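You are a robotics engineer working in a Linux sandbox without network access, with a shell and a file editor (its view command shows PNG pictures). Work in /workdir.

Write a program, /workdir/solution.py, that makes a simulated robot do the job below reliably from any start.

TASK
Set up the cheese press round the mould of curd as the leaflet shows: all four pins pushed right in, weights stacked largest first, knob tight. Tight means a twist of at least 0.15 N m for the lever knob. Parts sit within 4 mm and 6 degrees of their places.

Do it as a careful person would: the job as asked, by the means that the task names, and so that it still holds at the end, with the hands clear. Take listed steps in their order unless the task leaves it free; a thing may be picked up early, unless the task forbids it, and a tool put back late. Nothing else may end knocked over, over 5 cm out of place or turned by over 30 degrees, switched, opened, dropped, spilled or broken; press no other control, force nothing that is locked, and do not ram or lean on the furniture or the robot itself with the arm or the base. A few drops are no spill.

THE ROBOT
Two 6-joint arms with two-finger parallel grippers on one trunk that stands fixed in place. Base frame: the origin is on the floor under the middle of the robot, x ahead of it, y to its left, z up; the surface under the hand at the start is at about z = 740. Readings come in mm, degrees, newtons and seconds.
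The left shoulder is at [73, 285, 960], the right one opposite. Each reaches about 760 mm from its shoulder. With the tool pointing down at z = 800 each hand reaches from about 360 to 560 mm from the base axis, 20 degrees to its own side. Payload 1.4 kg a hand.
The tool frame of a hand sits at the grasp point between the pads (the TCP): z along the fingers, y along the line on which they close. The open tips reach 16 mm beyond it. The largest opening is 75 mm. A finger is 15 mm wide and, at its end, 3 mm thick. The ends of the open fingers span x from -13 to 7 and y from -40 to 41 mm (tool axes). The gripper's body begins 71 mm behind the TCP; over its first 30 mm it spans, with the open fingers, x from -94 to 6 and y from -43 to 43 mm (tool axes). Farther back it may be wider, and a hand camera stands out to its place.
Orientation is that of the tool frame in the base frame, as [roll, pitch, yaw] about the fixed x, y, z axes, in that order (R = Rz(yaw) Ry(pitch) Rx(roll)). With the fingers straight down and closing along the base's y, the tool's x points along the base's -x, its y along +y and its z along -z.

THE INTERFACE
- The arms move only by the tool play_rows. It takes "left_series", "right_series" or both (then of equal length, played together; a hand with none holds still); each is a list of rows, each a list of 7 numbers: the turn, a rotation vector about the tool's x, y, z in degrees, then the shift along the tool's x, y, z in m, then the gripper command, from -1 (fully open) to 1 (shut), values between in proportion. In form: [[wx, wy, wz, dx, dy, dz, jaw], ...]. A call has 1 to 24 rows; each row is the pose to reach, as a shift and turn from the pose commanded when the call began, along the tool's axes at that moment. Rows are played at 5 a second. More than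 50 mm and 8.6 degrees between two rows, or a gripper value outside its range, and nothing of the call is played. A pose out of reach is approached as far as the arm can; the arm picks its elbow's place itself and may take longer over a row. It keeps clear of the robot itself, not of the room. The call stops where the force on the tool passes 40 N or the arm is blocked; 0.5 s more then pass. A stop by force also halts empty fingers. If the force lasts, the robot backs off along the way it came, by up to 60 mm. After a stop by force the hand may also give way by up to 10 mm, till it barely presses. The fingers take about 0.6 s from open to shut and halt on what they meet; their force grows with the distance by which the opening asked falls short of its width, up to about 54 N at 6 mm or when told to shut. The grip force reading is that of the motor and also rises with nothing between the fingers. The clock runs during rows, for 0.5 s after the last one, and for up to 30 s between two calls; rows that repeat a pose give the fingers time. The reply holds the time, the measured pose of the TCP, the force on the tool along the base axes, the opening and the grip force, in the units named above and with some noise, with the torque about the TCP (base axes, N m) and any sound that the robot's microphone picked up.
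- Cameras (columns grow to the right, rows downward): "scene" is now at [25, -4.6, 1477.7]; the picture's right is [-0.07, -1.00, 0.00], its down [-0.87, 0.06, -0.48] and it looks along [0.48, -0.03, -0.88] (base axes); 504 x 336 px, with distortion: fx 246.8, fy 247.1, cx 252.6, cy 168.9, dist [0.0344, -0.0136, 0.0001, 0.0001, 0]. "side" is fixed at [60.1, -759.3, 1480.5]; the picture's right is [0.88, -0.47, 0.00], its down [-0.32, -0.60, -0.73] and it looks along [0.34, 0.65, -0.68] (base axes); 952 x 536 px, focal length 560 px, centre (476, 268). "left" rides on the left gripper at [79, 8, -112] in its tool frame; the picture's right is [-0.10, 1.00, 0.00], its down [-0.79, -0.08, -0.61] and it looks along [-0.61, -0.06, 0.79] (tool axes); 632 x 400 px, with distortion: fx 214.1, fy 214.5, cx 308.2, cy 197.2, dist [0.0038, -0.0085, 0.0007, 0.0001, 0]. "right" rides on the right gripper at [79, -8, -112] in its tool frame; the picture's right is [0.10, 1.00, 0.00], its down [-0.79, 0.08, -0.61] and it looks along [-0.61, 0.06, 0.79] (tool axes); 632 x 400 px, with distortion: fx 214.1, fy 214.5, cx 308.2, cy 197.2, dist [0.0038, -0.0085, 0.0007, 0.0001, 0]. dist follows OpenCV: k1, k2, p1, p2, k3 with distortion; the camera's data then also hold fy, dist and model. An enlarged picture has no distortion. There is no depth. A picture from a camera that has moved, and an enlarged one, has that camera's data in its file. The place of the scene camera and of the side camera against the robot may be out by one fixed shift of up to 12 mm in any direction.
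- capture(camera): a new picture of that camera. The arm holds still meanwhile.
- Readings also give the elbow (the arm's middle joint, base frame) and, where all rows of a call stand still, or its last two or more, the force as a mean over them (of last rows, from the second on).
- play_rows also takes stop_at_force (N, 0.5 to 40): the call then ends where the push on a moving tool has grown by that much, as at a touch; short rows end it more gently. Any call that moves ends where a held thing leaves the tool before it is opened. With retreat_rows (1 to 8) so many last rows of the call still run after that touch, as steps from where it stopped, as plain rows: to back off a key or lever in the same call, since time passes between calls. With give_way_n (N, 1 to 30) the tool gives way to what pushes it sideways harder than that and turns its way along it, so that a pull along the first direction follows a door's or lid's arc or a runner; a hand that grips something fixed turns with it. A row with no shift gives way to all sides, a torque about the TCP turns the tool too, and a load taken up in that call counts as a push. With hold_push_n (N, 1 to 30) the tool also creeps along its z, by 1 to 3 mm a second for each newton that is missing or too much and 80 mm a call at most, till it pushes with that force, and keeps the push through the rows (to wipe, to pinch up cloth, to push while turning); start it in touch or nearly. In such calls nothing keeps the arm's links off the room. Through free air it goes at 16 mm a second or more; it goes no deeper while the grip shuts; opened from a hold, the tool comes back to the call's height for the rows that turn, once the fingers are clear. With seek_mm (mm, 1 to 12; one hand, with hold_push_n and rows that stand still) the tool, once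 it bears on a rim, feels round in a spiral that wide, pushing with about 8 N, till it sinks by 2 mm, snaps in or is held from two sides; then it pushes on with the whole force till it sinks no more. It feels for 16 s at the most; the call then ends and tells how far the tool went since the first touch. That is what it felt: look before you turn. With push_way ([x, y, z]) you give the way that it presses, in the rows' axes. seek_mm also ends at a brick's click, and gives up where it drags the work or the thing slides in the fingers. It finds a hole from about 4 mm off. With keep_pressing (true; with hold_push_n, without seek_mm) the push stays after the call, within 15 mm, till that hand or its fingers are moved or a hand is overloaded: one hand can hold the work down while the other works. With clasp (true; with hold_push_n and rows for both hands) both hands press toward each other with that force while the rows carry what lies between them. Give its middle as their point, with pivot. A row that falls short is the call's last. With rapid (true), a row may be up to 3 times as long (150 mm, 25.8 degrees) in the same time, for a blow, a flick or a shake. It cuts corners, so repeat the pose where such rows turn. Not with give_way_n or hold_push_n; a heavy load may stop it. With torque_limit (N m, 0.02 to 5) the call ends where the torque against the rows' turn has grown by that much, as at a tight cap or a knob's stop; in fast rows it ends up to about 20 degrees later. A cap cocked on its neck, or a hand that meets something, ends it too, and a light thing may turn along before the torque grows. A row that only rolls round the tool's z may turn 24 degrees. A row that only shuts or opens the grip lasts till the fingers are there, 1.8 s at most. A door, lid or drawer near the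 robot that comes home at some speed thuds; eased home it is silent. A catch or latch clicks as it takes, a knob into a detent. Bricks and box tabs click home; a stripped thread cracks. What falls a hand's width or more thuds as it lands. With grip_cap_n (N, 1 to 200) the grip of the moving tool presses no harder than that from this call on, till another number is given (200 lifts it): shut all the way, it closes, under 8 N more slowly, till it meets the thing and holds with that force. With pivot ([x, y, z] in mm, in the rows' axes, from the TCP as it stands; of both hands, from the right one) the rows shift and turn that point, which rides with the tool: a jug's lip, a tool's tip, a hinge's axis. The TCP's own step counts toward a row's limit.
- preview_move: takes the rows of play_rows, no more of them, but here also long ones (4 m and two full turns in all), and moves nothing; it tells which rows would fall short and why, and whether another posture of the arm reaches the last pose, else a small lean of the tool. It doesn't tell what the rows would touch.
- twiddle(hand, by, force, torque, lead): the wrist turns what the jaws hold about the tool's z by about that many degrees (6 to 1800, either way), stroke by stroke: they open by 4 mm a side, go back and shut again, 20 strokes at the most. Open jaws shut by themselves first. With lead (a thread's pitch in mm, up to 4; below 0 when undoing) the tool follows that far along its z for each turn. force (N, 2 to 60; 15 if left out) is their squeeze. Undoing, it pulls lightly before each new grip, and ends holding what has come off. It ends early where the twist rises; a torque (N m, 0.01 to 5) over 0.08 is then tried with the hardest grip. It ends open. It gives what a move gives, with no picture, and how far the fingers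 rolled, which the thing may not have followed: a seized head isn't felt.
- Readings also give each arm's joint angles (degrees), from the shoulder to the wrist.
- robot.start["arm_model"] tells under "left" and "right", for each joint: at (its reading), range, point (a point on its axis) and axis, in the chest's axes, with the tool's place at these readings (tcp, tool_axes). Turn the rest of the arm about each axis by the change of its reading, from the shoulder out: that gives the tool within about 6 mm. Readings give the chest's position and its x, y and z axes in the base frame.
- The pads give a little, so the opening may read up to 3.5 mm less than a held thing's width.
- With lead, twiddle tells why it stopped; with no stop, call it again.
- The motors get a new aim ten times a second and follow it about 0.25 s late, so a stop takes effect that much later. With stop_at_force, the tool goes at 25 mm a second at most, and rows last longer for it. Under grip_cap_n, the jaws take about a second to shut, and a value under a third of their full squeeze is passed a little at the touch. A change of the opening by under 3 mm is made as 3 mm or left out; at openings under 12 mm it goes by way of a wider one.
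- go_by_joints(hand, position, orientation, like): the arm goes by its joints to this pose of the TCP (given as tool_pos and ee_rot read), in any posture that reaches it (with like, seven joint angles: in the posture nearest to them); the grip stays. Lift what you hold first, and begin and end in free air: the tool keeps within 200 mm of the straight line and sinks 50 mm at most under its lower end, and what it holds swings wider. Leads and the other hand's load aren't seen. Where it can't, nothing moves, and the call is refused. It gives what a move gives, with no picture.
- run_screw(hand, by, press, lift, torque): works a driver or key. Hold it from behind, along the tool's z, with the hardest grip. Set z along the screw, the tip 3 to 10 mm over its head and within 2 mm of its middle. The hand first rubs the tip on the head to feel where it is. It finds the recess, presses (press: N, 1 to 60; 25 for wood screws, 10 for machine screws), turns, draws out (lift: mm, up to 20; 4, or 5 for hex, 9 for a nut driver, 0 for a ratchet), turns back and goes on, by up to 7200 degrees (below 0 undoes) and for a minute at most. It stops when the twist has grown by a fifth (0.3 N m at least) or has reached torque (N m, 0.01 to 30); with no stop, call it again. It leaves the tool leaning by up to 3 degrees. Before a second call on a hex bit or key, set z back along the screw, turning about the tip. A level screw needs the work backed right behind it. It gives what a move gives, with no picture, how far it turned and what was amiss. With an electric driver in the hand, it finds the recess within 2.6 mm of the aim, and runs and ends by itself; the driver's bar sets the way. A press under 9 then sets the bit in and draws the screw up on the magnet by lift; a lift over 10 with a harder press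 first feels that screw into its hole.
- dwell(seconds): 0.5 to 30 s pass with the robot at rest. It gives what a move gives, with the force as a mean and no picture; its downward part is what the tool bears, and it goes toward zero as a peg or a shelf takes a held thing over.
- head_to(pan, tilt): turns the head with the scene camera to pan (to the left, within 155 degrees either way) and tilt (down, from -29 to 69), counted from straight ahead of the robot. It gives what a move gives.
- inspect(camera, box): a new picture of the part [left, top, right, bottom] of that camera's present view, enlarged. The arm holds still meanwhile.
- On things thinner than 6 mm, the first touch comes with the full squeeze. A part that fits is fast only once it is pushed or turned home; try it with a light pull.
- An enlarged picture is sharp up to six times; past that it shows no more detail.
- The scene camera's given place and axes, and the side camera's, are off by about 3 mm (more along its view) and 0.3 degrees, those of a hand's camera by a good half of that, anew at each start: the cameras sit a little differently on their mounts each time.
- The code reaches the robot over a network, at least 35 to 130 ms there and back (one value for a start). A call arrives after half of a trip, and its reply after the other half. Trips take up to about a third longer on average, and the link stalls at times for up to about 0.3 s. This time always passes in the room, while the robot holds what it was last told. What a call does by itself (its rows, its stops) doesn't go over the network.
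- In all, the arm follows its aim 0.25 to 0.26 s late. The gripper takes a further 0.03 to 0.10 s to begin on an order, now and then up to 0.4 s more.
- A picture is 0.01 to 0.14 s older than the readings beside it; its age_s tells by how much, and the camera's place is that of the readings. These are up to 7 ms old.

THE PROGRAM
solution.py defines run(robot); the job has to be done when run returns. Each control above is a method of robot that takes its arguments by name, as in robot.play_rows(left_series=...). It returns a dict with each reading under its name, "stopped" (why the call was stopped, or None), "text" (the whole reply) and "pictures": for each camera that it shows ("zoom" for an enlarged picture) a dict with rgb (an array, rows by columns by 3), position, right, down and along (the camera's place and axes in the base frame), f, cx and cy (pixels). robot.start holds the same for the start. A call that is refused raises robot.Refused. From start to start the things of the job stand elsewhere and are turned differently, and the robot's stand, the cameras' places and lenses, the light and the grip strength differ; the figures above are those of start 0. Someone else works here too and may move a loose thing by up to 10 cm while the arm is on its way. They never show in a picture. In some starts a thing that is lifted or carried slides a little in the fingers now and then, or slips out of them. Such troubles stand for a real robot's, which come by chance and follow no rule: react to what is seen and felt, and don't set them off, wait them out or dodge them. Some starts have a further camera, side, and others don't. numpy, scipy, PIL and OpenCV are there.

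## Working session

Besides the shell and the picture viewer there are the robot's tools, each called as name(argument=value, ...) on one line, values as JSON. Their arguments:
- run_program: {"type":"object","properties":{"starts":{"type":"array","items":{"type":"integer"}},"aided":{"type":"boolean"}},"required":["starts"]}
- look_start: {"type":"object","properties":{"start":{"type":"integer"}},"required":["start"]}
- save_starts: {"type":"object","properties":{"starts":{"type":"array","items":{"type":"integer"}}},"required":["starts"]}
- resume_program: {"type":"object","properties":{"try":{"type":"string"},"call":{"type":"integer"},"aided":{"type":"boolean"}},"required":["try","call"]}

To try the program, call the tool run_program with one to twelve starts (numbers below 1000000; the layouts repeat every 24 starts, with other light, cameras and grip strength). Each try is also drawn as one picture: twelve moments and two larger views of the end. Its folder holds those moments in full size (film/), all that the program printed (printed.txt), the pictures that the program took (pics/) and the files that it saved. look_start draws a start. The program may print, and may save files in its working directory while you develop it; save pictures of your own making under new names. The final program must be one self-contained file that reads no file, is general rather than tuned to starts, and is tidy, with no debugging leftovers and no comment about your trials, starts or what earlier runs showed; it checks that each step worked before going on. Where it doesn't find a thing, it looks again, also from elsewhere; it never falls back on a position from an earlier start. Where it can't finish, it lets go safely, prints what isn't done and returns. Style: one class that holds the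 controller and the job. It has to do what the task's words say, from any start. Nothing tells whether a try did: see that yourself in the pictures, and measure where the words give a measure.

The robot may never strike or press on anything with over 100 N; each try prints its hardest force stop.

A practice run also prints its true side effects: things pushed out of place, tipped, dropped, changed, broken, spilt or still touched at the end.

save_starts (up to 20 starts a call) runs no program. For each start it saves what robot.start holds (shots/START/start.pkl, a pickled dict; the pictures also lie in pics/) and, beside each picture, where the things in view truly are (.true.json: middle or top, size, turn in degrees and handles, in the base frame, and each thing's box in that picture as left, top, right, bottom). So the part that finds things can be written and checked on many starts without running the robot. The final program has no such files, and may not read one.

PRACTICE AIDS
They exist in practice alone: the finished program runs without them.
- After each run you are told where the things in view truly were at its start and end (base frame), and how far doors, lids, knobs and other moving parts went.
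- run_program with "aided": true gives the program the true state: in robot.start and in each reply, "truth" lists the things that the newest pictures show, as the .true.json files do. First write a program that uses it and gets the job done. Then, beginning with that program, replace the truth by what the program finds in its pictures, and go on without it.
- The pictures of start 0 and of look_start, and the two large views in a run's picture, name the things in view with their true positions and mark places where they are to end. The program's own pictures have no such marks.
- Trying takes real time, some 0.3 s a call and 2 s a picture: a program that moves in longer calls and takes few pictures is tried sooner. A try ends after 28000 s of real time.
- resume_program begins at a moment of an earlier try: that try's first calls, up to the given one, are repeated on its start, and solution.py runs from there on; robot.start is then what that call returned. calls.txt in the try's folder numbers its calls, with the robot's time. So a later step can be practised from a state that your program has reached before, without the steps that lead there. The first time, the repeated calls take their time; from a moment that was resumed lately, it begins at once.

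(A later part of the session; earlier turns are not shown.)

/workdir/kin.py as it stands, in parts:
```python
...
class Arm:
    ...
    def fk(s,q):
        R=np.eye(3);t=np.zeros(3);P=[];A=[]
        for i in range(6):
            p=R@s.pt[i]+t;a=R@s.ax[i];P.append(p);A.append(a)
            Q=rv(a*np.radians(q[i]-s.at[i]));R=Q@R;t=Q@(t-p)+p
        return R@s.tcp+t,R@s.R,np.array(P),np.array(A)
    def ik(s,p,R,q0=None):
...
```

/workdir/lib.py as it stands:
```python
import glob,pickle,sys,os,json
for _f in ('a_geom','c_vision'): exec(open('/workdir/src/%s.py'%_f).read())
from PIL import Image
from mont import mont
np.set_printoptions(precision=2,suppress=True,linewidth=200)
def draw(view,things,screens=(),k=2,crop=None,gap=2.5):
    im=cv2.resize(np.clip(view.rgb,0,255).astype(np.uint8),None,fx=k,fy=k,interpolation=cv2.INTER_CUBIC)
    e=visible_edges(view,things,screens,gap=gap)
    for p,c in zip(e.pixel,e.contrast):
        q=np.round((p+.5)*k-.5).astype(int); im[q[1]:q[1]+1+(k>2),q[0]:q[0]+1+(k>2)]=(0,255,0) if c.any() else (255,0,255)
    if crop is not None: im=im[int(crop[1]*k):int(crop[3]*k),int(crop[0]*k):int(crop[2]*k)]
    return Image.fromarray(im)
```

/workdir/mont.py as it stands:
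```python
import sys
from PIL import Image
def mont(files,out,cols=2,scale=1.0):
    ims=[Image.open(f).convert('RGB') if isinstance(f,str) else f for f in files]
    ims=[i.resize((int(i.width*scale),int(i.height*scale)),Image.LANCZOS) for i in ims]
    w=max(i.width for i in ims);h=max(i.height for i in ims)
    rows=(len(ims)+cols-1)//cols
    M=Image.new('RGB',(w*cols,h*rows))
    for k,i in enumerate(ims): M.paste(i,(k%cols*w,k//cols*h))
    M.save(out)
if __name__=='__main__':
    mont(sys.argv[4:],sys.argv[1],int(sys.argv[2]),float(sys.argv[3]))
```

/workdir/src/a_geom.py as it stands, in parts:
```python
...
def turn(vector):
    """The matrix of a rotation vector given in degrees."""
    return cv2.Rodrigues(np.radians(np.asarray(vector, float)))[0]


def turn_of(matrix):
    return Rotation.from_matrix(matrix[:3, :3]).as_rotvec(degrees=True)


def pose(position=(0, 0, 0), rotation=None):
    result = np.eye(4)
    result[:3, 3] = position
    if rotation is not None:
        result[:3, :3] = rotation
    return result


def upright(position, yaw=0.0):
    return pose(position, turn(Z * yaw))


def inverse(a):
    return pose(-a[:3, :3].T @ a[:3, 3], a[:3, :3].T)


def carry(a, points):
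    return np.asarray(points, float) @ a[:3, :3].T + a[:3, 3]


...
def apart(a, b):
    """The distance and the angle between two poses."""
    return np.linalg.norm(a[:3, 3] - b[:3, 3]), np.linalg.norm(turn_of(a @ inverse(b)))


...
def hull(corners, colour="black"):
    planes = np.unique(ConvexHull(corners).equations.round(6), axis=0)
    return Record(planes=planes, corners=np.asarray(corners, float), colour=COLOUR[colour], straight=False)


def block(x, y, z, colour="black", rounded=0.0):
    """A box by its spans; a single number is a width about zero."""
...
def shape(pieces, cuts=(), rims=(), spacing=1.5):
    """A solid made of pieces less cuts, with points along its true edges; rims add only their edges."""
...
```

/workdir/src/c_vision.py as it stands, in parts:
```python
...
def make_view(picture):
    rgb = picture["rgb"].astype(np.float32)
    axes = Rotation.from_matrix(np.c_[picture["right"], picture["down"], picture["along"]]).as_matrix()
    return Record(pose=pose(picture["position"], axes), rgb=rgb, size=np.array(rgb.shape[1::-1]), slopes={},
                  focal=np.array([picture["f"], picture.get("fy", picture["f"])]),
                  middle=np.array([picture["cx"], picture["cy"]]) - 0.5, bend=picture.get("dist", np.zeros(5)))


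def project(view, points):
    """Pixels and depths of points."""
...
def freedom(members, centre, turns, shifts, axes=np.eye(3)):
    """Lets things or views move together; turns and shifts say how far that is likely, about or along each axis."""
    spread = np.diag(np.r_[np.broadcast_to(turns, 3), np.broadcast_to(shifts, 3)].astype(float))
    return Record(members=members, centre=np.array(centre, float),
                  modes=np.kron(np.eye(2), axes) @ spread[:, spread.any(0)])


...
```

```bash
cd /workdir; cat > src/b_parts.py <<'E'


# ---------------------------------------------------------------------------------------------- parts
# Each part has its origin in the middle of its underside. The frame's x runs toward the long end of its base,
# and its front, where the pins go in, faces its -y. A pin has its origin in its middle, and x toward its tip.

BASE_TOP, SHOULDER, POST_TOP = 26.0, 134.0, 220.0
POSTS, AXIS = (-115.0, 55.0), -30.0
HOLES = ((POSTS[0], 157.0), (POSTS[1], 157.0), (POSTS[0], 188.3), (POSTS[1], 207.0))
PIVOT, SPINDLE, LEVER_HEIGHT = -93.6, 141.4, 19.0
WEIGHTS = dict(black=28.0, red=25.0, green=22.0, yellow=19.0)


def frame_shape():
    pieces, cuts, rims = [block(320, 150, (0, BASE_TOP), "wood", 1.0)], [], []
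    for x, floor in zip(POSTS, (178, 167.5)):
        span = (x - 12, x + 12)
        pieces += [block(span, 42, (BASE_TOP, SHOULDER), "wood", 1.0), block(span, 30, (SHOULDER, floor), "wood")]
        pieces += [block(span, (9 * side, 15 * side), (floor, POST_TOP), "wood") for side in (-1, 1)]
    pieces += [rod(4, (BASE_TOP, 35), "brown", (AXIS + i, j, 0), rounded=(0, 2)) for i in (-45, 45) for j in (-45, 45)]
    for x, z in HOLES:
        cuts.append(rod(4.6, (-30, 30), at=(x, 0, z), axis=Y))
        rims += [rod(4.6, (-half, half), at=(x, 0, z), axis=Y) for half in (9, 15)]
    return shape(pieces, cuts, rims, spacing=2.0)


def cup_shape(radius, height, floor, colour):
    return shape([rod(radius, (0, height), colour)], [rod(radius - 3.1, (floor, 99))], [rod(radius - 3.1, (-9, height))])


def bar_shape():
    holes = [[rod(10.6, z)] + [block((x - 12.6, x + 12.6), 31.2, z) for x in (-85, 85)] for z in ((-9, 30), (0, 18))]
    return shape([block(220, 50, (0, 18), "brown")], *holes)


def lever_shape():
    beam, end = (0, LEVER_HEIGHT), (SPINDLE, 0, 0)
    return shape([block((-157.5, -106.5), 30, (0, 35.6), "brown", 1.0), block((-106.5, SPINDLE), 16, beam, "brown", 0.4),
                  block((-80.7, -72.7), 26, beam, "brown", 0.4), rod(16, beam, "brown", end),
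                  rod(5, (LEVER_HEIGHT, 68), "steel", end), rod(3.8, (68, 82), "steel", end, rounded=(0, 0.7))],
                 *[[rod(4.6, (-half, half), at=(PIVOT, 0, 9.3), axis=Y)] for half in (20, 8)])


def knob_shape():
    lobes = [rod(5.1, (17, 29), at=turn(Z * angle) @ X * 11.7, rounded=(1, 1)) for angle in range(0, 360, 60)]
    return shape([rod(8.7, (0, 17)), rod(14, (17, 29), rounded=(1, 1)), *lobes], spacing=1.0)


SHAPES = dict(
    frame=frame_shape(), bar=bar_shape(), lever=lever_shape(), knob=knob_shape(),
    pan=cup_shape(58, 20, 3.5, "steel"), mould=cup_shape(42, 70, 41.5, "white"),
    follower=shape([rod(38, (0, 10), "wood", rounded=(1.8, 1.8)), rod(17, (10, 42), "wood")],
                   [rod(10.6, (34, 99))], [rod(10.6, (-9, 42))]),
    plunger=shape([rod(10, (0, 74), "wood", rounded=(1.2, 1.2))]),
    pin=shape([rod(8, (-35, -21.3), "steel", axis=X, rounded=(0.7, 0.5)),
               rod(4, (-21.3, 35), "steel", axis=X, rounded=(0, 2.8))], spacing=1.0),
    rack=shape([block((-21.2, 32.2), 166, (0, 4), "wood")]),
    **{name: shape([rod(radius, (0, 12), name)], [rod(5.5, (-9, 20))], [rod(5.5, (0, 12))], spacing=1.0)
       for name, radius in WEIGHTS.items()})


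def finger_pieces(side, opening):
    """A finger in tool axes, from its cross-sections: z, least x, most x and thickness."""
    sections = ((16, -4, 6, 2.5), (-8, -17, 6, 8), (-38, -38, 6, 18), (-71, -84, 6, 27))
    rings = [[(x, side * (opening / 2 + y), z) for x in (low, high) for y in (0, thick)]
             for z, low, high, thick in sections]
    return [hull(near + far) for near, far in zip(rings, rings[1:])]


def hand_shape(opening):
    return shape([*finger_pieces(1, opening), *finger_pieces(-1, opening), block((-94, 6), 86, (-101, -71)),
                  block((-94, 6), opening + 54, (-82, -71))], spacing=50)
E
sed -i "s/('a_geom','c_vision')/('a_geom','b_parts','c_vision')/" lib.py
cat >> lib.py <<'E'
NAMES={'press frame':'frame','whey pan':'pan','cheese mould':'mould','follower disc':'follower','guide bar':'bar','plunger rod':'plunger','press lever':'lever','steel pin':'pin','black weight':'black','red weight':'red','green weight':'green','yellow weight':'yellow','lever knob':'knob'}
def truth(s):
    T={}
    for f in sorted(glob.glob(f'/workdir/shots/{s%24}/pics/*.true.json')):
        for t in json.load(open(f))['things']: T[(t['name'],tuple(t['centre']))]=t
    return list(T.values())
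def true_things(T):
    out=[]
    for t in T:
        n=NAMES[t['name']];c=np.array(t['centre'])
        out.append(Record(name=n,form=SHAPES[n],pose=upright(c,t['yaw']+90) if n=='pin' else upright([c[0],c[1],740],t['yaw'])))
    pins=[t for t in out if t.name=='pin']
    if len(pins)==4: out.append(Record(name='rack',form=SHAPES['rack'],pose=pose(np.mean([p.pose[:3,3] for p in pins],0)*[1,1,0]+Z*740,pins[0].pose[:3,:3])))
    return out
def read_pose(r,h): return pose(r[h+'_tool_pos'],Rotation.from_euler('xyz',r[h+'_ee_rot'],degrees=True).as_matrix())
def wire(im,view,thing,k=1,col=(0,255,0)):
    im=np.array(im)
    for pc in thing.form.pieces:
        px=(project(view,carry(thing.pose,pc.corners))[0]+.5)*k-.5
        cv2.polylines(im,[(cv2.convexHull(px.astype(np.float32))*16).astype(np.int32)],True,col,1,cv2.LINE_AA,4)
    return Image.fromarray(im)
E
cat > t3.py <<'E'
from lib import *
d=pickle.load(open('runs/008_start0/out.pkl','rb'))
ims=[]
for k in(0,1,5,7,8,9):
    c,p,r=d[k]; v=make_view(p); t=Record(form=hand_shape(r['right_opening']),pose=read_pose(r,'right'))
    im=wire(np.clip(255*(v.rgb/255)**.6,0,255).astype(np.uint8),v,t)
    ims.append(im.crop((200,60,832,460)) if k>6 else im)
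    print(r['right_opening'])
mont(ims,'v/a.png',3)
import time
for k in range(10,24):
    c,p,r=d[k]; v=make_view(p); tool=read_pose(r,'right'); hand=Record(form=hand_shape(r['right_opening']),pose=tool.copy())
    T=true_things(truth(0)); t0=time.time()
    C=fit([v],T,[freedom([v,hand],tool[:3,3],3,5)],[hand],rough=True)
    print(k,'%.2f'%(time.time()-t0),tool[:3,3],hand.pose[:3,3]-tool[:3,3],turn_of(hand.pose@inverse(tool)),np.sqrt(np.diag(C))*[3,3,3,5,5,5],'%.2f'%T[0].support,r['right_joint angles'])
E
python3 t3.py
```

```text
75.0
75.0
0.0
0.0
38.0
75.0
10 0.35 [ 395.8 -120.7  967.2] [-3.49  6.83  6.92] [ 2.16 -2.84 -1.85] [0.03 0.05 0.02 0.22 0.14 0.13] 0.63 [28.9, 7.9, 0.0, 100.7, 43.7, 93.6, 7.2]
11 0.34 [ 395.8 -120.7  967.2] [-2.85  6.69  6.95] [ 2.17 -2.58 -1.79] [0.02 0.03 0.04 0.18 0.08 0.13] 0.56 [28.9, 7.9, 0.0, 100.7, 43.7, 93.6, 7.2]
12 0.29 [420.5 -59.2 938. ] [-6.83  6.22 10.15] [ 3.18 -2.45 -1.67] [0.03 0.05 0.05 0.24 0.11 0.16] 0.49 [36.9, 8.4, 0.0, 114.3, 13.1, 101.2, 11.6]
13 0.32 [420.5 -59.2 938. ] [-6.75  6.61  7.19] [ 3.13 -2.81 -1.61] [0.02 0.03 0.05 0.17 0.06 0.13] 0.48 [36.9, 8.4, 0.0, 114.3, 13.1, 101.2, 11.6]
14 0.31 [ 440.2   -3.9 1002.5] [-6.6   8.03 10.39] [ 2.42 -1.92 -2.16] [0.03 0.06 0.04 0.23 0.09 0.16] 0.65 [38.6, 18.9, 0.0, 84.1, 36.0, 93.0, 3.8]
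15 0.28 [ 440.2   -3.9 1002.5] [-6.19  7.87  9.67] [ 2.61 -2.27 -1.84] [0.02 0.06 0.05 0.13 0.07 0.1 ] 0.55 [38.6, 18.9, 0.0, 84.1, 36.0, 93.0, 3.8]
16 0.35 [334.2 -97.5 878.3] [-3.33 10.38  1.93] [ 1.54 -2.72 -1.84] [0.03 0.07 0.02 0.15 0.14 0.11] 0.68 [36.5, 18.6, 0.0, 105.5, 45.6, 91.6, 5.5]
17 0.34 [334.2 -97.5 878.3] [-2.27  9.78  1.65] [ 1.74 -2.33 -1.76] [0.04 0.04 0.02 0.1  0.11 0.09] 0.68 [36.5, 18.6, 0.0, 105.5, 45.6, 91.6, 5.5]
18 0.32 [ 320.8 -378.   849.2] [ 0.21 -2.33  2.33] [-0.94 -3.43 -2.17] [0.03 0.04 0.02 0.1  0.09 0.16] 0.69 [-15.5, 9.1, 0.0, 124.9, 37.7, 88.1, -14.9]
19 0.27 [ 320.8 -378.   849.2] [ 0.56 -1.49  1.99] [-1.13 -3.56 -2.31] [0.05 0.06 0.03 0.17 0.11 0.11] 0.87 [-15.5, 9.1, 0.0, 124.9, 37.7, 88.1, -14.9]
20 0.27 [ 441.6 -330.4  850. ] [ 0.6  -0.67  4.71] [-0.16 -3.37 -2.16] [0.06 0.06 0.03 0.13 0.16 0.16] 0.76 [-4.9, 22.3, 0.0, 108.0, 30.7, 88.0, -5.0]
21 0.25 [ 441.6 -330.4  850. ] [ 0.28 -0.6   4.97] [-0.19 -3.6  -2.05] [0.06 0.09 0.04 0.12 0.13 0.25] 0.69 [-4.9, 22.3, 0.0, 108.0, 30.7, 88.0, -5.0]
22 0.31 [ 513.1 -223.5  899.5] [-3.84 -1.04  8.31] [ 0.68 -2.26 -2.09] [0.05 0.04 0.03 0.16 0.23 0.29] 0.44 [3.8, 23.9, 0.0, 98.7, 25.8, 65.9, -33.0]
23 0.25 [ 513.1 -223.5  899.5] [-2.91  0.84  5.35] [ 0.95 -2.62 -1.75] [0.15 0.05 0.13 0.29 0.27 0.41] 0.54 [3.8, 23.9, 0.0, 98.7, 25.8, 65.9, -33.0]
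```

View /workdir/v/a.png

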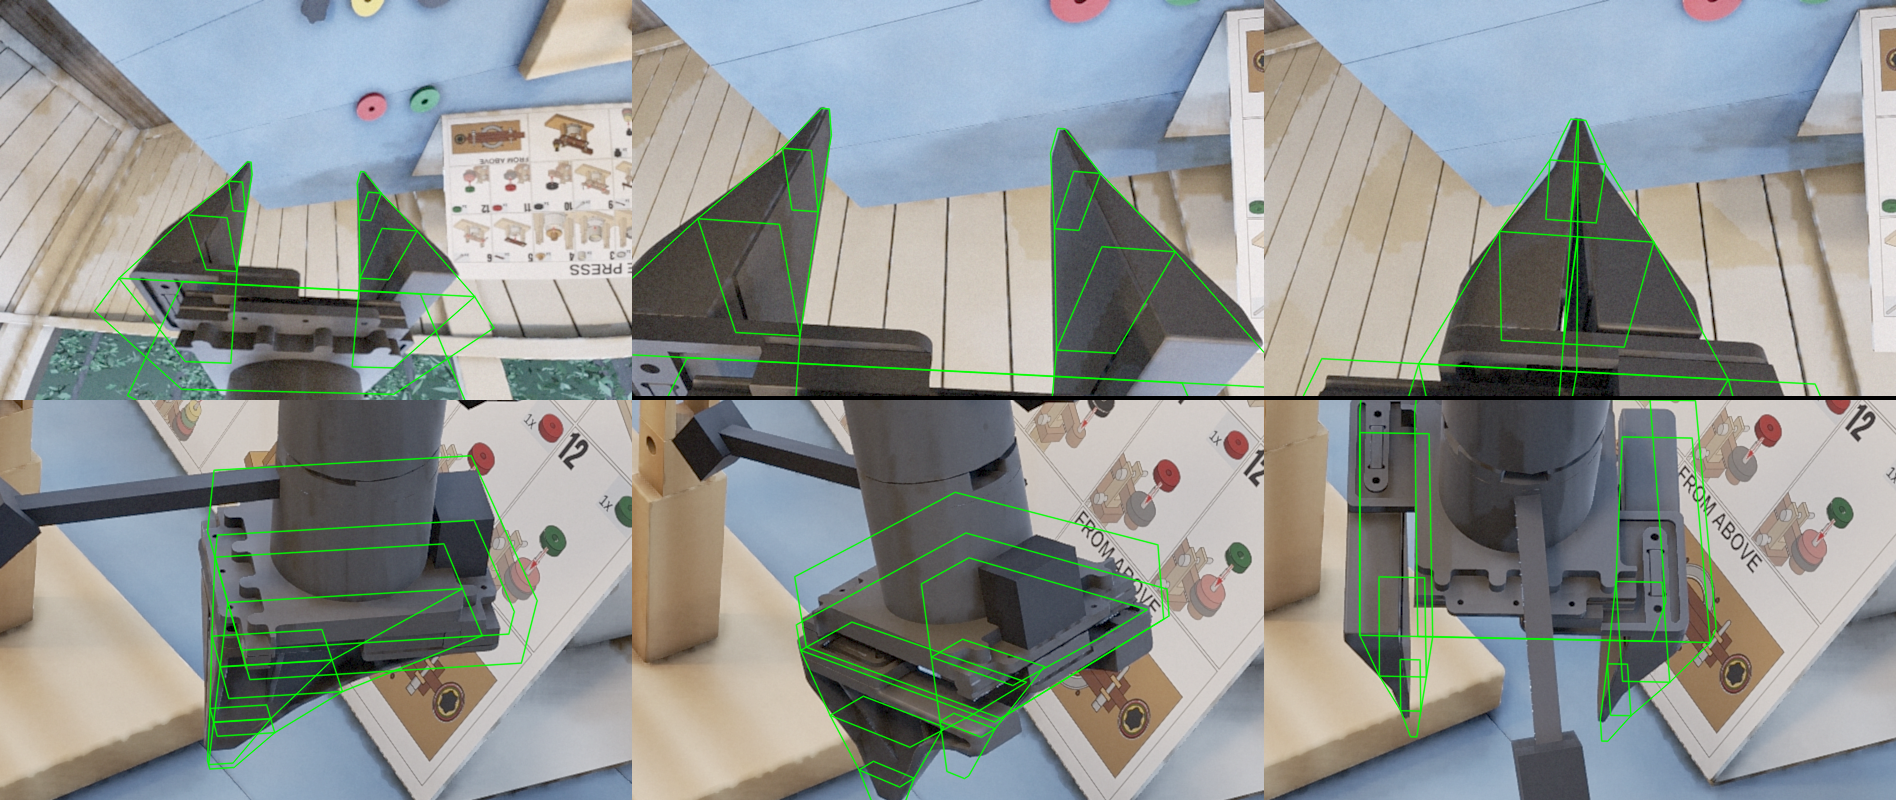

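```bash
cd /workdir; cat > solution.py <<'E'
import numpy as np, pickle
from scipy.spatial.transform import Rotation as Rot
def rv(v): return Rot.from_rotvec(v).as_matrix()
def rpy(a): return Rot.from_euler('xyz',a,degrees=True).as_matrix()
def down(az,tilt,roll=0): return rv([0,0,np.radians(az)])@rv([0,-np.radians(tilt),0])@rpy([180,0,180+roll])
class C:
    def __init__(s,robot):
        s.robot=robot; s.r=robot.start
        s.cmd={h:(np.array(s.r[h+'_tool_pos']),rpy(s.r[h+'_ee_rot'])) for h in('left','right')}
        s.jaw={'left':-1,'right':-1}
    def move(s,h,p,R,step=30,hold=4,**kw):
        p0,R0=s.cmd[h]; p=np.array(p,float)
        w=Rot.from_matrix(R0.T@R).as_rotvec(degrees=True); d=R0.T@(p-p0)
        n=int(max(1,np.ceil(np.linalg.norm(d)/step),np.ceil(np.linalg.norm(w)/7)))
        rows=[[*(w*k/n),*(d*k/n/1000),s.jaw[h]] for k in list(range(1,n+1))+[n]*hold]
        r=s.r=s.robot.play_rows(**{h+'_series':rows},**kw); s.cmd[h]=(p,R)
        return r
def run(robot):
    c=C(robot); out=[]
    def shot(cam):
        r=robot.capture(camera=cam)
        out.append((cam,list(r['pictures'].values())[0],{k:v for k,v in c.r.items() if k!='pictures'},c.cmd[cam]))
    rng=np.random.default_rng(1)
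    for h,s in(('right',-1),('left',1)):
        o='left' if s<0 else 'right'
        c.move(o,[250,-s*450,980],down(-s*30,0))
        for k in range(16):
            P=np.array([rng.uniform(260,370),s*rng.uniform(0,330),rng.uniform(890,990)])
            az=np.degrees(np.arctan2(-40-P[1],520-P[0]))+rng.uniform(-30,30)
            c.move(h,P,down(np.clip(az,-70,70),rng.uniform(5,35))); shot(h)
            if k%4==0:
                p,R=c.cmd[h]
                c.move(h,p+[15,15,15],rv([.1,.1,.1])@R); c.move(h,p,R); shot(h)
                c.move(h,p-[15,15,15],rv([-.1,-.1,-.1])@R); c.move(h,p,R); shot(h)
    pickle.dump((out,robot.start['arm_model'],robot.start['chest position']),open('out.pkl','wb'))
E
```

```text
(no output)
```

run_program(starts=[3,21])

```text
start 3: the program ran to its end; ended at 152 s after 114 calls; force stops 0; side effects: none; picture: runs/009_start3/film.png
truly, at the start (base frame, mm): press frame middle [547.0, -60.0, 850.0], turned -82.0 degrees; whey pan middle [596.0, 197.0, 750.0], turned -107.0 degrees; cheese mould middle [378.0, 184.0, 775.0], turned -175.0 degrees; follower disc middle [388.0, 434.0, 761.0], turned -111.0 degrees; guide bar middle [369.0, -55.0, 749.0], turned -107.0 degrees; plunger rod middle [509.0, 329.0, 777.0], turned 95.0 degrees; press lever middle [277.0, -75.0, 781.0], turned -92.0 degrees; steel pin middle [311.0, -341.0, 749.0], turned -79.0 degrees; steel pin middle [319.0, -382.0, 749.0], turned -79.0 degrees; steel pin middle [327.0, -422.0, 749.0], turned -79.0 degrees; steel pin middle [334.0, -463.0, 749.0], turned -79.0 degrees; black weight middle [465.0, -286.0, 746.0], turned 109.0 degrees; red weight middle [552.0, -453.0, 746.0], turned 131.0 degrees; green weight middle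 [587.0, -308.0, 746.0], turned -94.0 degrees; yellow weight middle [529.0, -371.0, 746.0], turned -105.0 degrees; lever knob middle [426.0, -511.0, 754.0], turned 42.0 degrees
truly, at the end (base frame, mm): press frame middle [547.0, -60.0, 850.0], turned -82.0 degrees; whey pan middle [596.0, 197.0, 750.0], turned -107.0 degrees; cheese mould middle [378.0, 184.0, 775.0], turned -175.0 degrees; follower disc middle [388.0, 434.0, 761.0], turned -111.0 degrees; guide bar middle [369.0, -55.0, 749.0], turned -107.0 degrees; plunger rod middle [509.0, 329.0, 777.0], turned 95.0 degrees; press lever middle [277.0, -75.0, 781.0], turned -92.0 degrees; steel pin middle [311.0, -341.0, 749.0], turned -79.0 degrees; steel pin middle [319.0, -382.0, 749.0], turned -79.0 degrees; steel pin middle [327.0, -422.0, 749.0], turned -79.0 degrees; steel pin middle [334.0, -463.0, 749.0], turned -79.0 degrees; black weight middle [465.0, -286.0, 746.0], turned 109.0 degrees; red weight middle [552.0, -453.0, 746.0], turned 131.0 degrees; green weight middle [587.0, -308.0, 746.0], turned -94.0 degrees; yellow weight middle [529.0, -371.0, 746.0], turned -105.0 degrees; lever knob middle [426.0, -511.0, 754.0], turned 42.0 degrees

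start 21: the program ran to its end; ended at 150 s after 114 calls; force stops 0; side effects: none; picture: runs/009_start21/film.png
truly, at the start (base frame, mm): press frame middle [518.0, -72.0, 850.0], turned -87.0 degrees; whey pan middle [507.0, 199.0, 750.0], turned -154.0 degrees; cheese mould middle [327.0, 186.0, 775.0], turned -7.0 degrees; follower disc middle [459.0, 334.0, 761.0], turned -174.0 degrees; guide bar middle [380.0, -111.0, 749.0], turned 83.0 degrees; plunger rod middle [389.0, 333.0, 777.0], turned -75.0 degrees; press lever middle [277.0, -67.0, 781.0], turned -90.0 degrees; steel pin middle [365.0, -326.0, 749.0], turned -108.0 degrees; steel pin middle [353.0, -366.0, 749.0], turned -108.0 degrees; steel pin middle [340.0, -405.0, 749.0], turned -108.0 degrees; steel pin middle [328.0, -445.0, 749.0], turned -108.0 degrees; black weight middle [478.0, -301.0, 746.0], turned 93.0 degrees; red weight middle [541.0, -417.0, 746.0], turned 141.0 degrees; green weight middle [568.0, -298.0, 746.0], turned -120.0 degrees; yellow weight middle [449.0, -396.0, 746.0], turned -115.0 degrees; lever knob middle [626.0, -472.0, 754.0], turned -82.0 degrees
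truly, at the end (base frame, mm): press frame middle [518.0, -72.0, 850.0], turned -87.0 degrees; whey pan middle [507.0, 199.0, 750.0], turned -154.0 degrees; cheese mould middle [327.0, 186.0, 775.0], turned -7.0 degrees; follower disc middle [459.0, 334.0, 761.0], turned -174.0 degrees; guide bar middle [380.0, -111.0, 749.0], turned 83.0 degrees; plunger rod middle [389.0, 333.0, 777.0], turned -75.0 degrees; press lever middle [277.0, -67.0, 781.0], turned -90.0 degrees; steel pin middle [365.0, -326.0, 749.0], turned -108.0 degrees; steel pin middle [353.0, -366.0, 749.0], turned -108.0 degrees; steel pin middle [340.0, -405.0, 749.0], turned -108.0 degrees; steel pin middle [328.0, -445.0, 749.0], turned -108.0 degrees; black weight middle [478.0, -301.0, 746.0], turned 93.0 degrees; red weight middle [541.0, -417.0, 746.0], turned 141.0 degrees; green weight middle [568.0, -298.0, 746.0], turned -120.0 degrees; yellow weight middle [449.0, -396.0, 746.0], turned -115.0 degrees; lever knob middle [626.0, -472.0, 754.0], turned -82.0 degrees
```

```bash
cd /workdir; python3 - <<'E'
s=open('src/b_parts.py').read()
s=s.replace("sections = ((16, -4, 6, 2.5), (-8, -17, 6, 8), (-38, -38, 6, 18), (-71, -84, 6, 27))","sections = ((16, -4, 6, 2.5), (-8, -16, 6, 7.5), (-38, -38, 6, 20), (-62, -84, 6, 27))")
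s=s.replace("opening + 54, (-82, -71))","opening + 54, (-74, -62))")
open('src/b_parts.py','w').write(s)
E
cat > t4.py <<'E'
from lib import *
from kin import Arm
res={}
for s in(3,21):
    out,am,ch=pickle.load(open(f'runs/009_start{s}/out.pkl','rb'))
    for h in('right','left'):
        a=Arm(am[h],np.array(ch)); rows=[]
        for c,p,r,cmd in out:
            if c!=h: continue
            v=make_view(p); tool=read_pose(r,h); hand=Record(form=hand_shape(75),pose=tool.copy())
            T=true_things(truth(s))
            C=fit([v],T,[freedom([v,hand],tool[:3,3],3,6)],[hand],rough=True)
            qj=np.array(r[h+'_joint angles'])[[0,1,3,4,5,6]]; q,_=a.ik(tool[:3,3],tool[:3,:3],qj); qc,_=a.ik(*cmd,qj)
            rows.append((q,qc,tool,hand.pose,sum(t.support*t.seen for t in T)/max(1,sum(t.seen for t in T)),sum(t.seen for t in T)))
        res[s,h]=(a,rows)
pickle.dump(res,open('res.pkl','wb'))
E
python3 t4.py; cat > t5.py <<'E'
from lib import *
res=pickle.load(open('res.pkl','rb'))
for key,(a,rows) in res.items():
    print(key,' '.join('%.2f'%r[4] for r in rows))
    rows=[r for r in rows if r[4]>.45 and r[5]>300]
    E=[];Js=[];G=[];Sg=[];Tl=[]
    for q,qc,tool,true,sup,n in rows:
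        p,R,P,A=a.fk(q); J=np.r_[A.T,np.radians(np.cross(A,p-P).T)]
        E.append(np.r_[turn_of(true@inverse(tool)),true[:3,3]-tool[:3,3]]);Js.append(J)
        # gravity torque of point masses
        ms=[(1.5,(P[1]+P[2])/2,1),(1.0,(P[2]+P[3])/2,2),(.5,P[4],3),(.9,P[5]+R[:,2]*30,5)]
        G.append([sum(m*9.81e-3*A[j]@np.cross(c-P[j],-Z) for m,c,k in ms if k>=j) for j in range(6)])
        Sg.append(np.clip((qc-q)/[.3,1.4,1.1,1.1,.75,.7],-1,1)); Tl.append(np.kron(np.eye(2),R))
    E=np.array(E);Js=np.array(Js);G=np.array(G);Sg=np.array(Sg);Tl=np.array(Tl)
    w=np.array([5,5,5,1,1,1.])
    def sol(name,*Bs):
        B=np.concatenate(Bs,2); A=(B*w[:,None]).reshape(-1,B.shape[2]); x=np.linalg.solve(A.T@A+.05*np.eye(A.shape[1]),A.T@(E*w).ravel())
        print('  ',name,'rms',(E-B@x).std(0),'\n       ',x)
    I=np.tile(np.eye(6),(len(E),1,1))
    sol('offs',Js); sol('offs+tool',Js,Tl); sol('offs+grav+tool',Js,(Js*G[:,None])[:,:,1:4],Tl[:,:,3:]); sol('offs+grav+play+tool',Js,(Js*G[:,None])[:,:,1:4],Js*Sg[:,None],Tl[:,:,3:])
E
python3 t5.py
```

```text
(3, 'right') 0.64 0.63 0.65 0.68 0.67 0.64 0.62 0.63 0.62 0.65 0.71 0.63 0.67 0.66 0.68 0.66 0.71 0.69 0.70 0.70 0.71 0.67 0.69 0.64
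   offs rms [0.19 0.17 0.16 2.05 3.13 1.3 ] 
        [ 0.08  1.27 -1.51  1.7   0.13 -0.01]
   offs+tool rms [0.17 0.17 0.16 0.85 1.25 1.74] 
        [ 0.03  0.6  -0.25  1.07  0.2   0.06 -0.06  0.09 -0.12 -5.56  0.24 -0.49]
   offs+grav+tool rms [0.2  0.2  0.16 0.72 1.18 0.87] 
        [ 0.02  0.48 -5.72  1.73  0.19 -0.07  0.02  1.03 -0.83 -5.92  0.57 -0.21]
   offs+grav+play+tool rms [0.15 0.17 0.1  0.65 1.04 0.76] 
        [-0.03  0.49 -5.74  1.8   0.17 -0.03  0.03  1.02 -0.89 -0.25 -0.12 -0.05 -0.14 -0.15 -0.09 -5.66  0.47 -0.21]
(3, 'left') 0.64 0.64 0.65 0.62 0.68 0.64 0.65 0.66 0.65 0.66 0.69 0.66 0.63 0.63 0.66 0.65 0.65 0.68 0.66 0.67 0.63 0.68 0.67 0.62
   offs rms [0.25 0.16 0.21 0.78 2.2  0.93] 
        [ 0.12  1.49 -1.34  1.66  2.21 -0.05]
   offs+tool rms [0.23 0.15 0.21 0.77 1.43 0.92] 
        [ 0.35  1.11 -0.42  1.27  1.96 -0.68 -0.43 -0.09 -0.83 -3.38  1.97 -1.39]
   offs+grav+tool rms [0.25 0.11 0.21 0.8  1.49 0.88] 
        [ 0.36  0.58 -2.07  1.21  2.3   0.18  0.05  0.3   0.34 -3.42  1.83  0.2 ]
   offs+grav+play+tool rms [0.24 0.11 0.14 0.65 0.92 0.8 ] 
        [ 0.41  0.63 -1.45  1.17  2.33  0.24  0.06  0.17  0.34 -0.21 -0.18 -0.08 -0.08 -0.02 -0.06 -2.91  2.   -0.14]
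(21, 'right') 0.64 0.59 0.63 0.64 0.56 0.62 0.55 0.56 0.54 0.56 0.60 0.61 0.61 0.60 0.61 0.58 0.62 0.61 0.61 0.60 0.61 0.57 0.61 0.58
   offs rms [0.21 0.22 0.17 1.06 1.38 1.73] 
        [-0.32  0.32 -0.11 -0.14 -1.34  0.16]
   offs+tool rms [0.18 0.21 0.18 0.86 0.79 1.76] 
        [-0.43  0.3   0.2  -0.27 -1.52  0.18  0.29 -0.15 -0.13 -1.83  0.4  -0.73]
   offs+grav+tool rms [0.18 0.2  0.17 0.85 0.65 1.11] 
        [-0.4  -0.78 -3.85  0.22 -1.31  0.12  0.14  0.75 -0.27 -1.77  0.95  1.36]
   offs+grav+play+tool rms [0.16 0.2  0.12 0.64 0.52 0.9 ] 
        [-0.46 -0.74 -3.52  0.12 -1.32  0.12  0.14  0.69 -0.29 -0.19 -0.2  -0.1  -0.06 -0.09 -0.09 -1.65  1.04  0.83]
(21, 'left') 0.66 0.66 0.67 0.71 0.72 0.65 0.64 0.66 0.64 0.68 0.68 0.68 0.68 0.68 0.68 0.65 0.67 0.71 0.66 0.66 0.64 0.70 0.70 0.65
   offs rms [0.17 0.17 0.18 1.09 1.63 0.68] 
        [ 0.58  0.92 -0.17  0.19  1.23 -1.55]
   offs+tool rms [0.15 0.15 0.18 0.73 1.28 0.81] 
        [ 0.27  0.51  0.14  0.28  0.92 -0.87 -0.24  0.1   0.98 -1.93 -0.15  1.22]
   offs+grav+tool rms [0.14 0.12 0.18 0.78 1.29 0.67] 
        [ 0.32  0.09 -1.77  0.54  1.16 -1.79  0.05  0.32  0.15 -2.   -1.17  2.69]
   offs+grav+play+tool rms [0.11 0.09 0.12 0.6  0.83 0.63] 
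        [ 0.39  0.03 -1.29  0.39  1.19 -1.74  0.07  0.27  0.08 -0.21 -0.18 -0.08 -0.06 -0.1  -0.05 -2.35 -0.91  1.9 ]
```

```bash
cd /workdir; cat > src/d_arm.py <<'E'


# ----------------------------------------------------------------------------------------------- arms
# An arm's angles here: bearing, upper arm from upright, elbow, wrist pitch, wrist yaw, and roll.

def make_arm(name, model, chest):
    """An arm's dimensions and joint limits, from the robot's own model of it."""
    point, axis = np.array(model["point"]) + chest, np.array(model["axis"])
    tool = pose(np.array(model["tcp"]) + chest, Rotation.from_matrix(np.transpose(model["tool_axes"])).as_matrix())
    wrist = point[6] + axis[6] * ((point[5] - point[6]) @ axis[6])
    arm = Record(name=name, side=1 if name == "left" else -1, base=np.r_[point[0, :2], point[1, 2]],
                 links=np.r_[np.hypot(*(point[1] - point[0])[:2]),
                             np.linalg.norm(np.diff([point[1], point[3], point[4], wrist], axis=0), axis=1)],
                 tip=-carry(inverse(tool), wrist) * [1, 0, 1])
    ranges = np.array(model["range"])
    pitches = ranges[[1, 3, 4]] + (angles_for(arm, tool)[1:4] - np.array(model["at"])[[1, 3, 4]])[:, None]
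    arm.limits = np.vstack([[-120, 120], pitches, ranges[5:] - ranges[5:].mean(1, keepdims=True)])
    arm.limits[2, 0] = 12.0
    return arm


def angles_for(arm, tools):
    """The joint angles that give tool poses; not numbers where a pose is too far off."""
    tools = np.asarray(tools)
    wrist = tools[..., :3, 3] - tools[..., :3, :3] @ arm.tip - arm.base
    swing = np.arctan2(wrist[..., 1], wrist[..., 0])
    out = np.stack([np.cos(swing), np.sin(swing), 0 * swing], -1)
    across, ahead = np.cross(Z, out), tools[..., :3, 2]
    pitch = np.arctan2((ahead * out).sum(-1), ahead[..., 2]) % (2 * np.pi)
    yaw = np.arcsin(np.clip((ahead * across).sum(-1), -1, 1))
    under = out * np.cos(pitch)[..., None] - Z * np.sin(pitch)[..., None]
    roll = np.arctan2(-(under * tools[..., :3, 1]).sum(-1), (under * tools[..., :3, 0]).sum(-1))
    offset, upper, fore, link = arm.links
    far = np.hypot(wrist[..., 0], wrist[..., 1]) - offset - link * np.sin(pitch)
    high = wrist[..., 2] - link * np.cos(pitch)
    cosine = (far ** 2 + high ** 2 - upper ** 2 - fore ** 2) / (2 * upper * fore)
    elbow = np.arccos(np.where(np.abs(cosine) <= 1, cosine, np.nan))
    lean = np.arctan2(far, high) - np.arctan2(fore * np.sin(elbow), upper + fore * np.cos(elbow))
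    return np.degrees(np.stack([swing, lean, elbow, pitch - lean - elbow, yaw, roll], -1))


def chain(arm, angles):
    """The tool poses at joint angles, with a point on each joint's axis and that axis."""
    q = np.radians(angles)[..., None]
    out = np.cos(q[..., 0, :]) * X + np.sin(q[..., 0, :]) * Y
    across, points = np.cross(Z, out), [arm.base + 0 * out, arm.base + arm.links[0] * out]
    for k in (1, 2, 3):
        pitch = q[..., 1:k + 1, :].sum(-2)
        link = np.sin(pitch) * out + np.cos(pitch) * Z
        points.append(points[-1] + arm.links[k] * link)
    under = np.cross(across, link)
    ahead = np.cos(q[..., 4, :]) * link + np.sin(q[..., 4, :]) * across
    x_axis = np.cos(q[..., 5, :]) * under + np.sin(q[..., 5, :]) * np.cross(ahead, under)
    tools = np.zeros(out.shape[:-1] + (4, 4))
    tools[..., :3, :3] = np.stack([x_axis, np.cross(ahead, x_axis), ahead], -1)
    tools[..., :3, 3], tools[..., 3, 3] = points[-1] + tools[..., :3, :3] @ arm.tip, 1
    return tools, np.stack([*points, points[-1]], -2), np.stack([Z + 0 * out, across, across, across, -under, ahead], -2)


def tool_at(arm, angles):
    return chain(arm, angles)[0]


def joint_rates(arm, angles):
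    """The tool's turn and shift for a degree of each joint (6 by 6)."""
    tool, points, axes = chain(arm, angles)
    return np.r_[axes.T, np.radians(np.cross(axes, tool[:3, 3] - points)).T]


def leeway(arm, angles):
    """How far the joint that is nearest to a limit is from it."""
    return np.nan_to_num(np.minimum(angles - arm.limits[:, 0], arm.limits[:, 1] - angles), nan=-99).min(-1)


def aim(position, heading, tilt):
    """A tool pose with its jaws level, its fingers tilted from straight down toward the heading."""
    return pose(position, turn(Z * heading) @ turn(-Y * tilt) @ np.diag([-1.0, 1.0, -1.0]))
E
sed -i "s/'c_vision')/'c_vision','d_arm')/" lib.py
cat > t6.py <<'E'
from lib import *
for s in range(24):
    d=pickle.load(open(f'shots/{s}/start.pkl','rb'))
    for h in('left','right'):
        a=make_arm(h,d['arm_model'][h],np.array(d['chest position'])); t=read_pose(d,h); q=angles_for(a,t)
        if s<2: print(a.base,a.links,a.tip,a.limits.ravel(),q,d[h+'_joint angles'])
        assert apart(tool_at(a,q),t)[0]<1e-6 and apart(tool_at(a,q),t)[1]<1e-6
    if s%3==0: print(s,a.base,d['left_tool_pos'],d['right_tool_pos'],d['head pan, tilt'],{c:(p['f'],p['rgb'].shape[:2]) for c,p in d['pictures'].items()},carry(inverse(t),d['pictures']['right']['position']))
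q=np.array([10,20,90,40,20,30.]);J=joint_rates(a,q)
print(np.abs(np.array([np.r_[turn_of(tool_at(a,q+e*.01)@inverse(tool_at(a,q))),(tool_at(a,q+e*.01)-tool_at(a,q))[:3,3]]*100 for e in np.eye(6)]).T-J).max())
E
python3 t6.py
(cat src/a_geom.py src/d_arm.py; cat <<'E'
import pickle
def read_pose(r,h): return pose(r[h+'_tool_pos'],Rotation.from_euler('xyz',r[h+'_ee_rot'],degrees=True).as_matrix())
def run(robot):
    h='right'; r=robot.start
    a=make_arm(h,r['arm_model'][h],np.array(r['chest position']))
    S=Record(cmd=read_pose(r,h),r=r); log=[]
    def play(qs,tag,pic=True):
        P=[tool_at(a,q) for q in qs]
        rows=[[*turn_of(inverse(S.cmd)@p),*((inverse(S.cmd)@p)[:3,3]/1000),-1] for p in P]
        S.r=robot.play_rows(right_series=rows); S.cmd=P[-1]
        p=None
        if pic:
            S.r=robot.dwell(seconds=.5)
            p=robot.capture(camera=h)['pictures'][h]
        log.append((tag,qs[-1],{k:v for k,v in S.r.items() if k!='pictures'},p))
    robot.go_by_joints(hand='left',position=[130,490,1000],orientation=[180,0,-110])
    q0=angles_for(a,aim([400,-160,930],25,35)); qa=angles_for(a,S.cmd)
    play([qa+(q0-qa)*k/12 for k in range(1,13)],'go',False)
    d=np.array([.3,1.45,1.1,1.1,.75,.7]); b=np.array([0,-.25,-.1,-.15,0,0]); s=np.array([1,1,-1,1,1,1])
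    for sg in(1,-1):
      for rep in range(3):
        play([q0+b-sg*s*(d+2)]*3+[q0+b+sg*s*(d-k) for k in(1.2,.6,0,0,0)],'approach%d'%sg)
      for f in(.5,0,-.5,-.8,0): play([q0+b+sg*s*d*f]*2,'lean%.1f'%(f*sg))
    play([q0+b-s*(d+2)]*3+[q0+b+s*(d-k) for k in(1.2,.6,0,0,0)],'approach')
    for k in range(1,13): play([q0+b+s*(d+.1*k)]*2,'creep')
    for amp in(.8,.5):
      for rep in range(3):
        q1=q0+np.random.uniform(-.5,.5,6)
        play([q1+b+s*d]*3,'away',False)
        play([q0+b+s*(d+amp*(1-k/9))*(-1)**k for k in range(12)]+[q0+b]*2,'dither%.1f'%amp)
    pickle.dump((log,a,q0),open('log.pkl','wb'))
E
) > solution.py
```

```text
[ 60.2 299.9 960. ] [ 19.96 264.03 252.24  73.94] [ 43.98   0.   166.31] [-120.    120.    -88.01  117.99   12.    161.27  -74.26  101.74  -88.     88.   -118.    118.  ] [-50.41  29.25  52.97  97.    -0.01 -49.71] [50.4, 29.3, 0.0, 66.7, 83.2, 90.0, 49.7]
[  60.2 -300.1  960. ] [ 19.96 263.97 252.22  74.07] [ 43.97  -0.   166.31] [-120.    120.    -87.99  118.01   12.    161.21  -74.22  101.78  -88.     88.   -118.    118.  ] [ 7.25  1.24 89.53 88.95  0.67  7.05] [7.2, 1.3, 0.0, 103.2, 75.2, 89.3, 7.0]
0 [  60.2 -300.1  960. ] [272.5, -9.5, 983.9] [292.8, -263.1, 980.0] [-3.7, 61.1] {'scene': (246.8, (336, 504)), 'right': (214.1, (400, 632)), 'left': (214.1, (400, 632)), 'side': (560.5, (536, 952))} [  78.64   -6.86 -111.87]
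[ 60.  299.8 959.9] [ 20.02 264.02 252.2   73.98] [ 44.03   0.   166.29] [-120.    120.    -87.99  118.01   12.    161.25  -74.25  101.75  -88.     88.   -118.    118.  ] [-43.42  15.19  72.75  91.52  -0.73 -42.73] [43.5, 15.2, 0.0, 86.5, 77.8, 89.3, 42.8]
[  60.  -300.2  959.9] [ 20.   264.02 252.22  73.97] [ 43.96  -0.   166.32] [-120.    120.    -88.    118.     12.    161.25  -74.25  101.75  -88.     88.   -118.    118.  ] [ 7.99  2.29 88.04 89.38  0.57  7.89] [7.9, 2.3, 0.0, 101.8, 75.6, 89.4, 7.8]
3 [  60.  -299.9  960. ] [304.2, 383.8, 977.0] [274.6, -286.2, 979.6] [7.3, 58.0] {'scene': (204.7, (336, 504)), 'right': (214.1, (400, 632)), 'left': (214.1, (400, 632)), 'side': (736.3, (536, 952))} [  78.44   -9.05 -111.2 ]
6 [  60.1 -299.9  960. ] [271.8, -4.1, 984.4] [300.8, -260.0, 980.7] [-16.0, 50.7] {'scene': (212.1, (336, 504)), 'right': (214.1, (400, 632)), 'left': (214.1, (400, 632)), 'side': (736.3, (536, 952))} [  77.34   -7.6  -112.06]
9 [  60.  -300.   960.2] [268.2, 53.9, 981.7] [295.1, -299.6, 980.5] [-1.6, 59.8] {'scene': (263.9, (336, 504)), 'right': (214.1, (400, 632)), 'left': (214.1, (400, 632)), 'side': (491.6, (536, 952))} [  77.07   -7.91 -111.58]
12 [  59.8 -299.8  959.9] [275.7, 16.1, 1003.7] [293.4, -321.5, 979.8] [-12.6, 60.0] {'scene': (236.7, (336, 504)), 'right': (214.1, (400, 632)), 'left': (214.1, (400, 632)), 'side': (512.3, (536, 952))} [  77.4    -8.09 -111.57]
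15 [  59.8 -299.9  960.1] [272.7, 17.7, 984.0] [316.8, -234.8, 982.1] [-9.2, 64.9] {'scene': (199.1, (336, 504)), 'right': (214.1, (400, 632)), 'left': (214.1, (400, 632)), 'side': (538.7, (536, 952))} [  77.33   -9.1  -111.79]
18 [  60.  -300.   959.9] [270.3, 45.5, 982.3] [306.1, -247.9, 980.7] [-10.3, 57.9] {'scene': (216.4, (336, 504)), 'right': (214.1, (400, 632)), 'left': (214.1, (400, 632)), 'side': (736.3, (536, 952))} [  79.64   -8.85 -111.82]
21 [  60.  -300.   960.2] [269.6, 42.8, 982.1] [285.5, -276.7, 1017.4] [-10.0, 57.8] {'scene': (241.8, (336, 504)), 'right': (214.1, (400, 632)), 'left': (214.1, (400, 632)), 'side': (666.4, (536, 952))} [  79.91   -8.77 -112.02]
0.0006181304729335757
```

run_program(starts=[21])

```text
start 21: the program ran to its end; ended at 108 s after 113 calls; force stops 0; side effects: none; picture: runs/010_start21/film.png
truly, at the start (base frame, mm): press frame middle [518.0, -72.0, 850.0], turned -87.0 degrees; whey pan middle [507.0, 199.0, 750.0], turned -154.0 degrees; cheese mould middle [327.0, 186.0, 775.0], turned -7.0 degrees; follower disc middle [459.0, 334.0, 761.0], turned -174.0 degrees; guide bar middle [380.0, -111.0, 749.0], turned 83.0 degrees; plunger rod middle [389.0, 333.0, 777.0], turned -75.0 degrees; press lever middle [277.0, -67.0, 781.0], turned -90.0 degrees; steel pin middle [365.0, -326.0, 749.0], turned -108.0 degrees; steel pin middle [353.0, -366.0, 749.0], turned -108.0 degrees; steel pin middle [340.0, -405.0, 749.0], turned -108.0 degrees; steel pin middle [328.0, -445.0, 749.0], turned -108.0 degrees; black weight middle [478.0, -301.0, 746.0], turned 93.0 degrees; red weight middle [541.0, -417.0, 746.0], turned 141.0 degrees; green weight middle [568.0, -298.0, 746.0],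 turned -120.0 degrees; yellow weight middle [449.0, -396.0, 746.0], turned -115.0 degrees; lever knob middle [626.0, -472.0, 754.0], turned -82.0 degrees
truly, at the end (base frame, mm): press frame middle [518.0, -72.0, 850.0], turned -87.0 degrees; whey pan middle [507.0, 199.0, 750.0], turned -154.0 degrees; cheese mould middle [327.0, 186.0, 775.0], turned -7.0 degrees; follower disc middle [459.0, 334.0, 761.0], turned -174.0 degrees; guide bar middle [380.0, -111.0, 749.0], turned 83.0 degrees; plunger rod middle [389.0, 333.0, 777.0], turned -75.0 degrees; press lever middle [277.0, -67.0, 781.0], turned -90.0 degrees; steel pin middle [365.0, -326.0, 749.0], turned -108.0 degrees; steel pin middle [353.0, -366.0, 749.0], turned -108.0 degrees; steel pin middle [340.0, -405.0, 749.0], turned -108.0 degrees; steel pin middle [328.0, -445.0, 749.0], turned -108.0 degrees; black weight middle [478.0, -301.0, 746.0], turned 93.0 degrees; red weight middle [541.0, -417.0, 746.0], turned 141.0 degrees; green weight middle [568.0, -298.0, 746.0], turned -120.0 degrees; yellow weight middle [449.0, -396.0, 746.0], turned -115.0 degrees; lever knob middle [626.0, -472.0, 754.0], turned -82.0 degrees
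```

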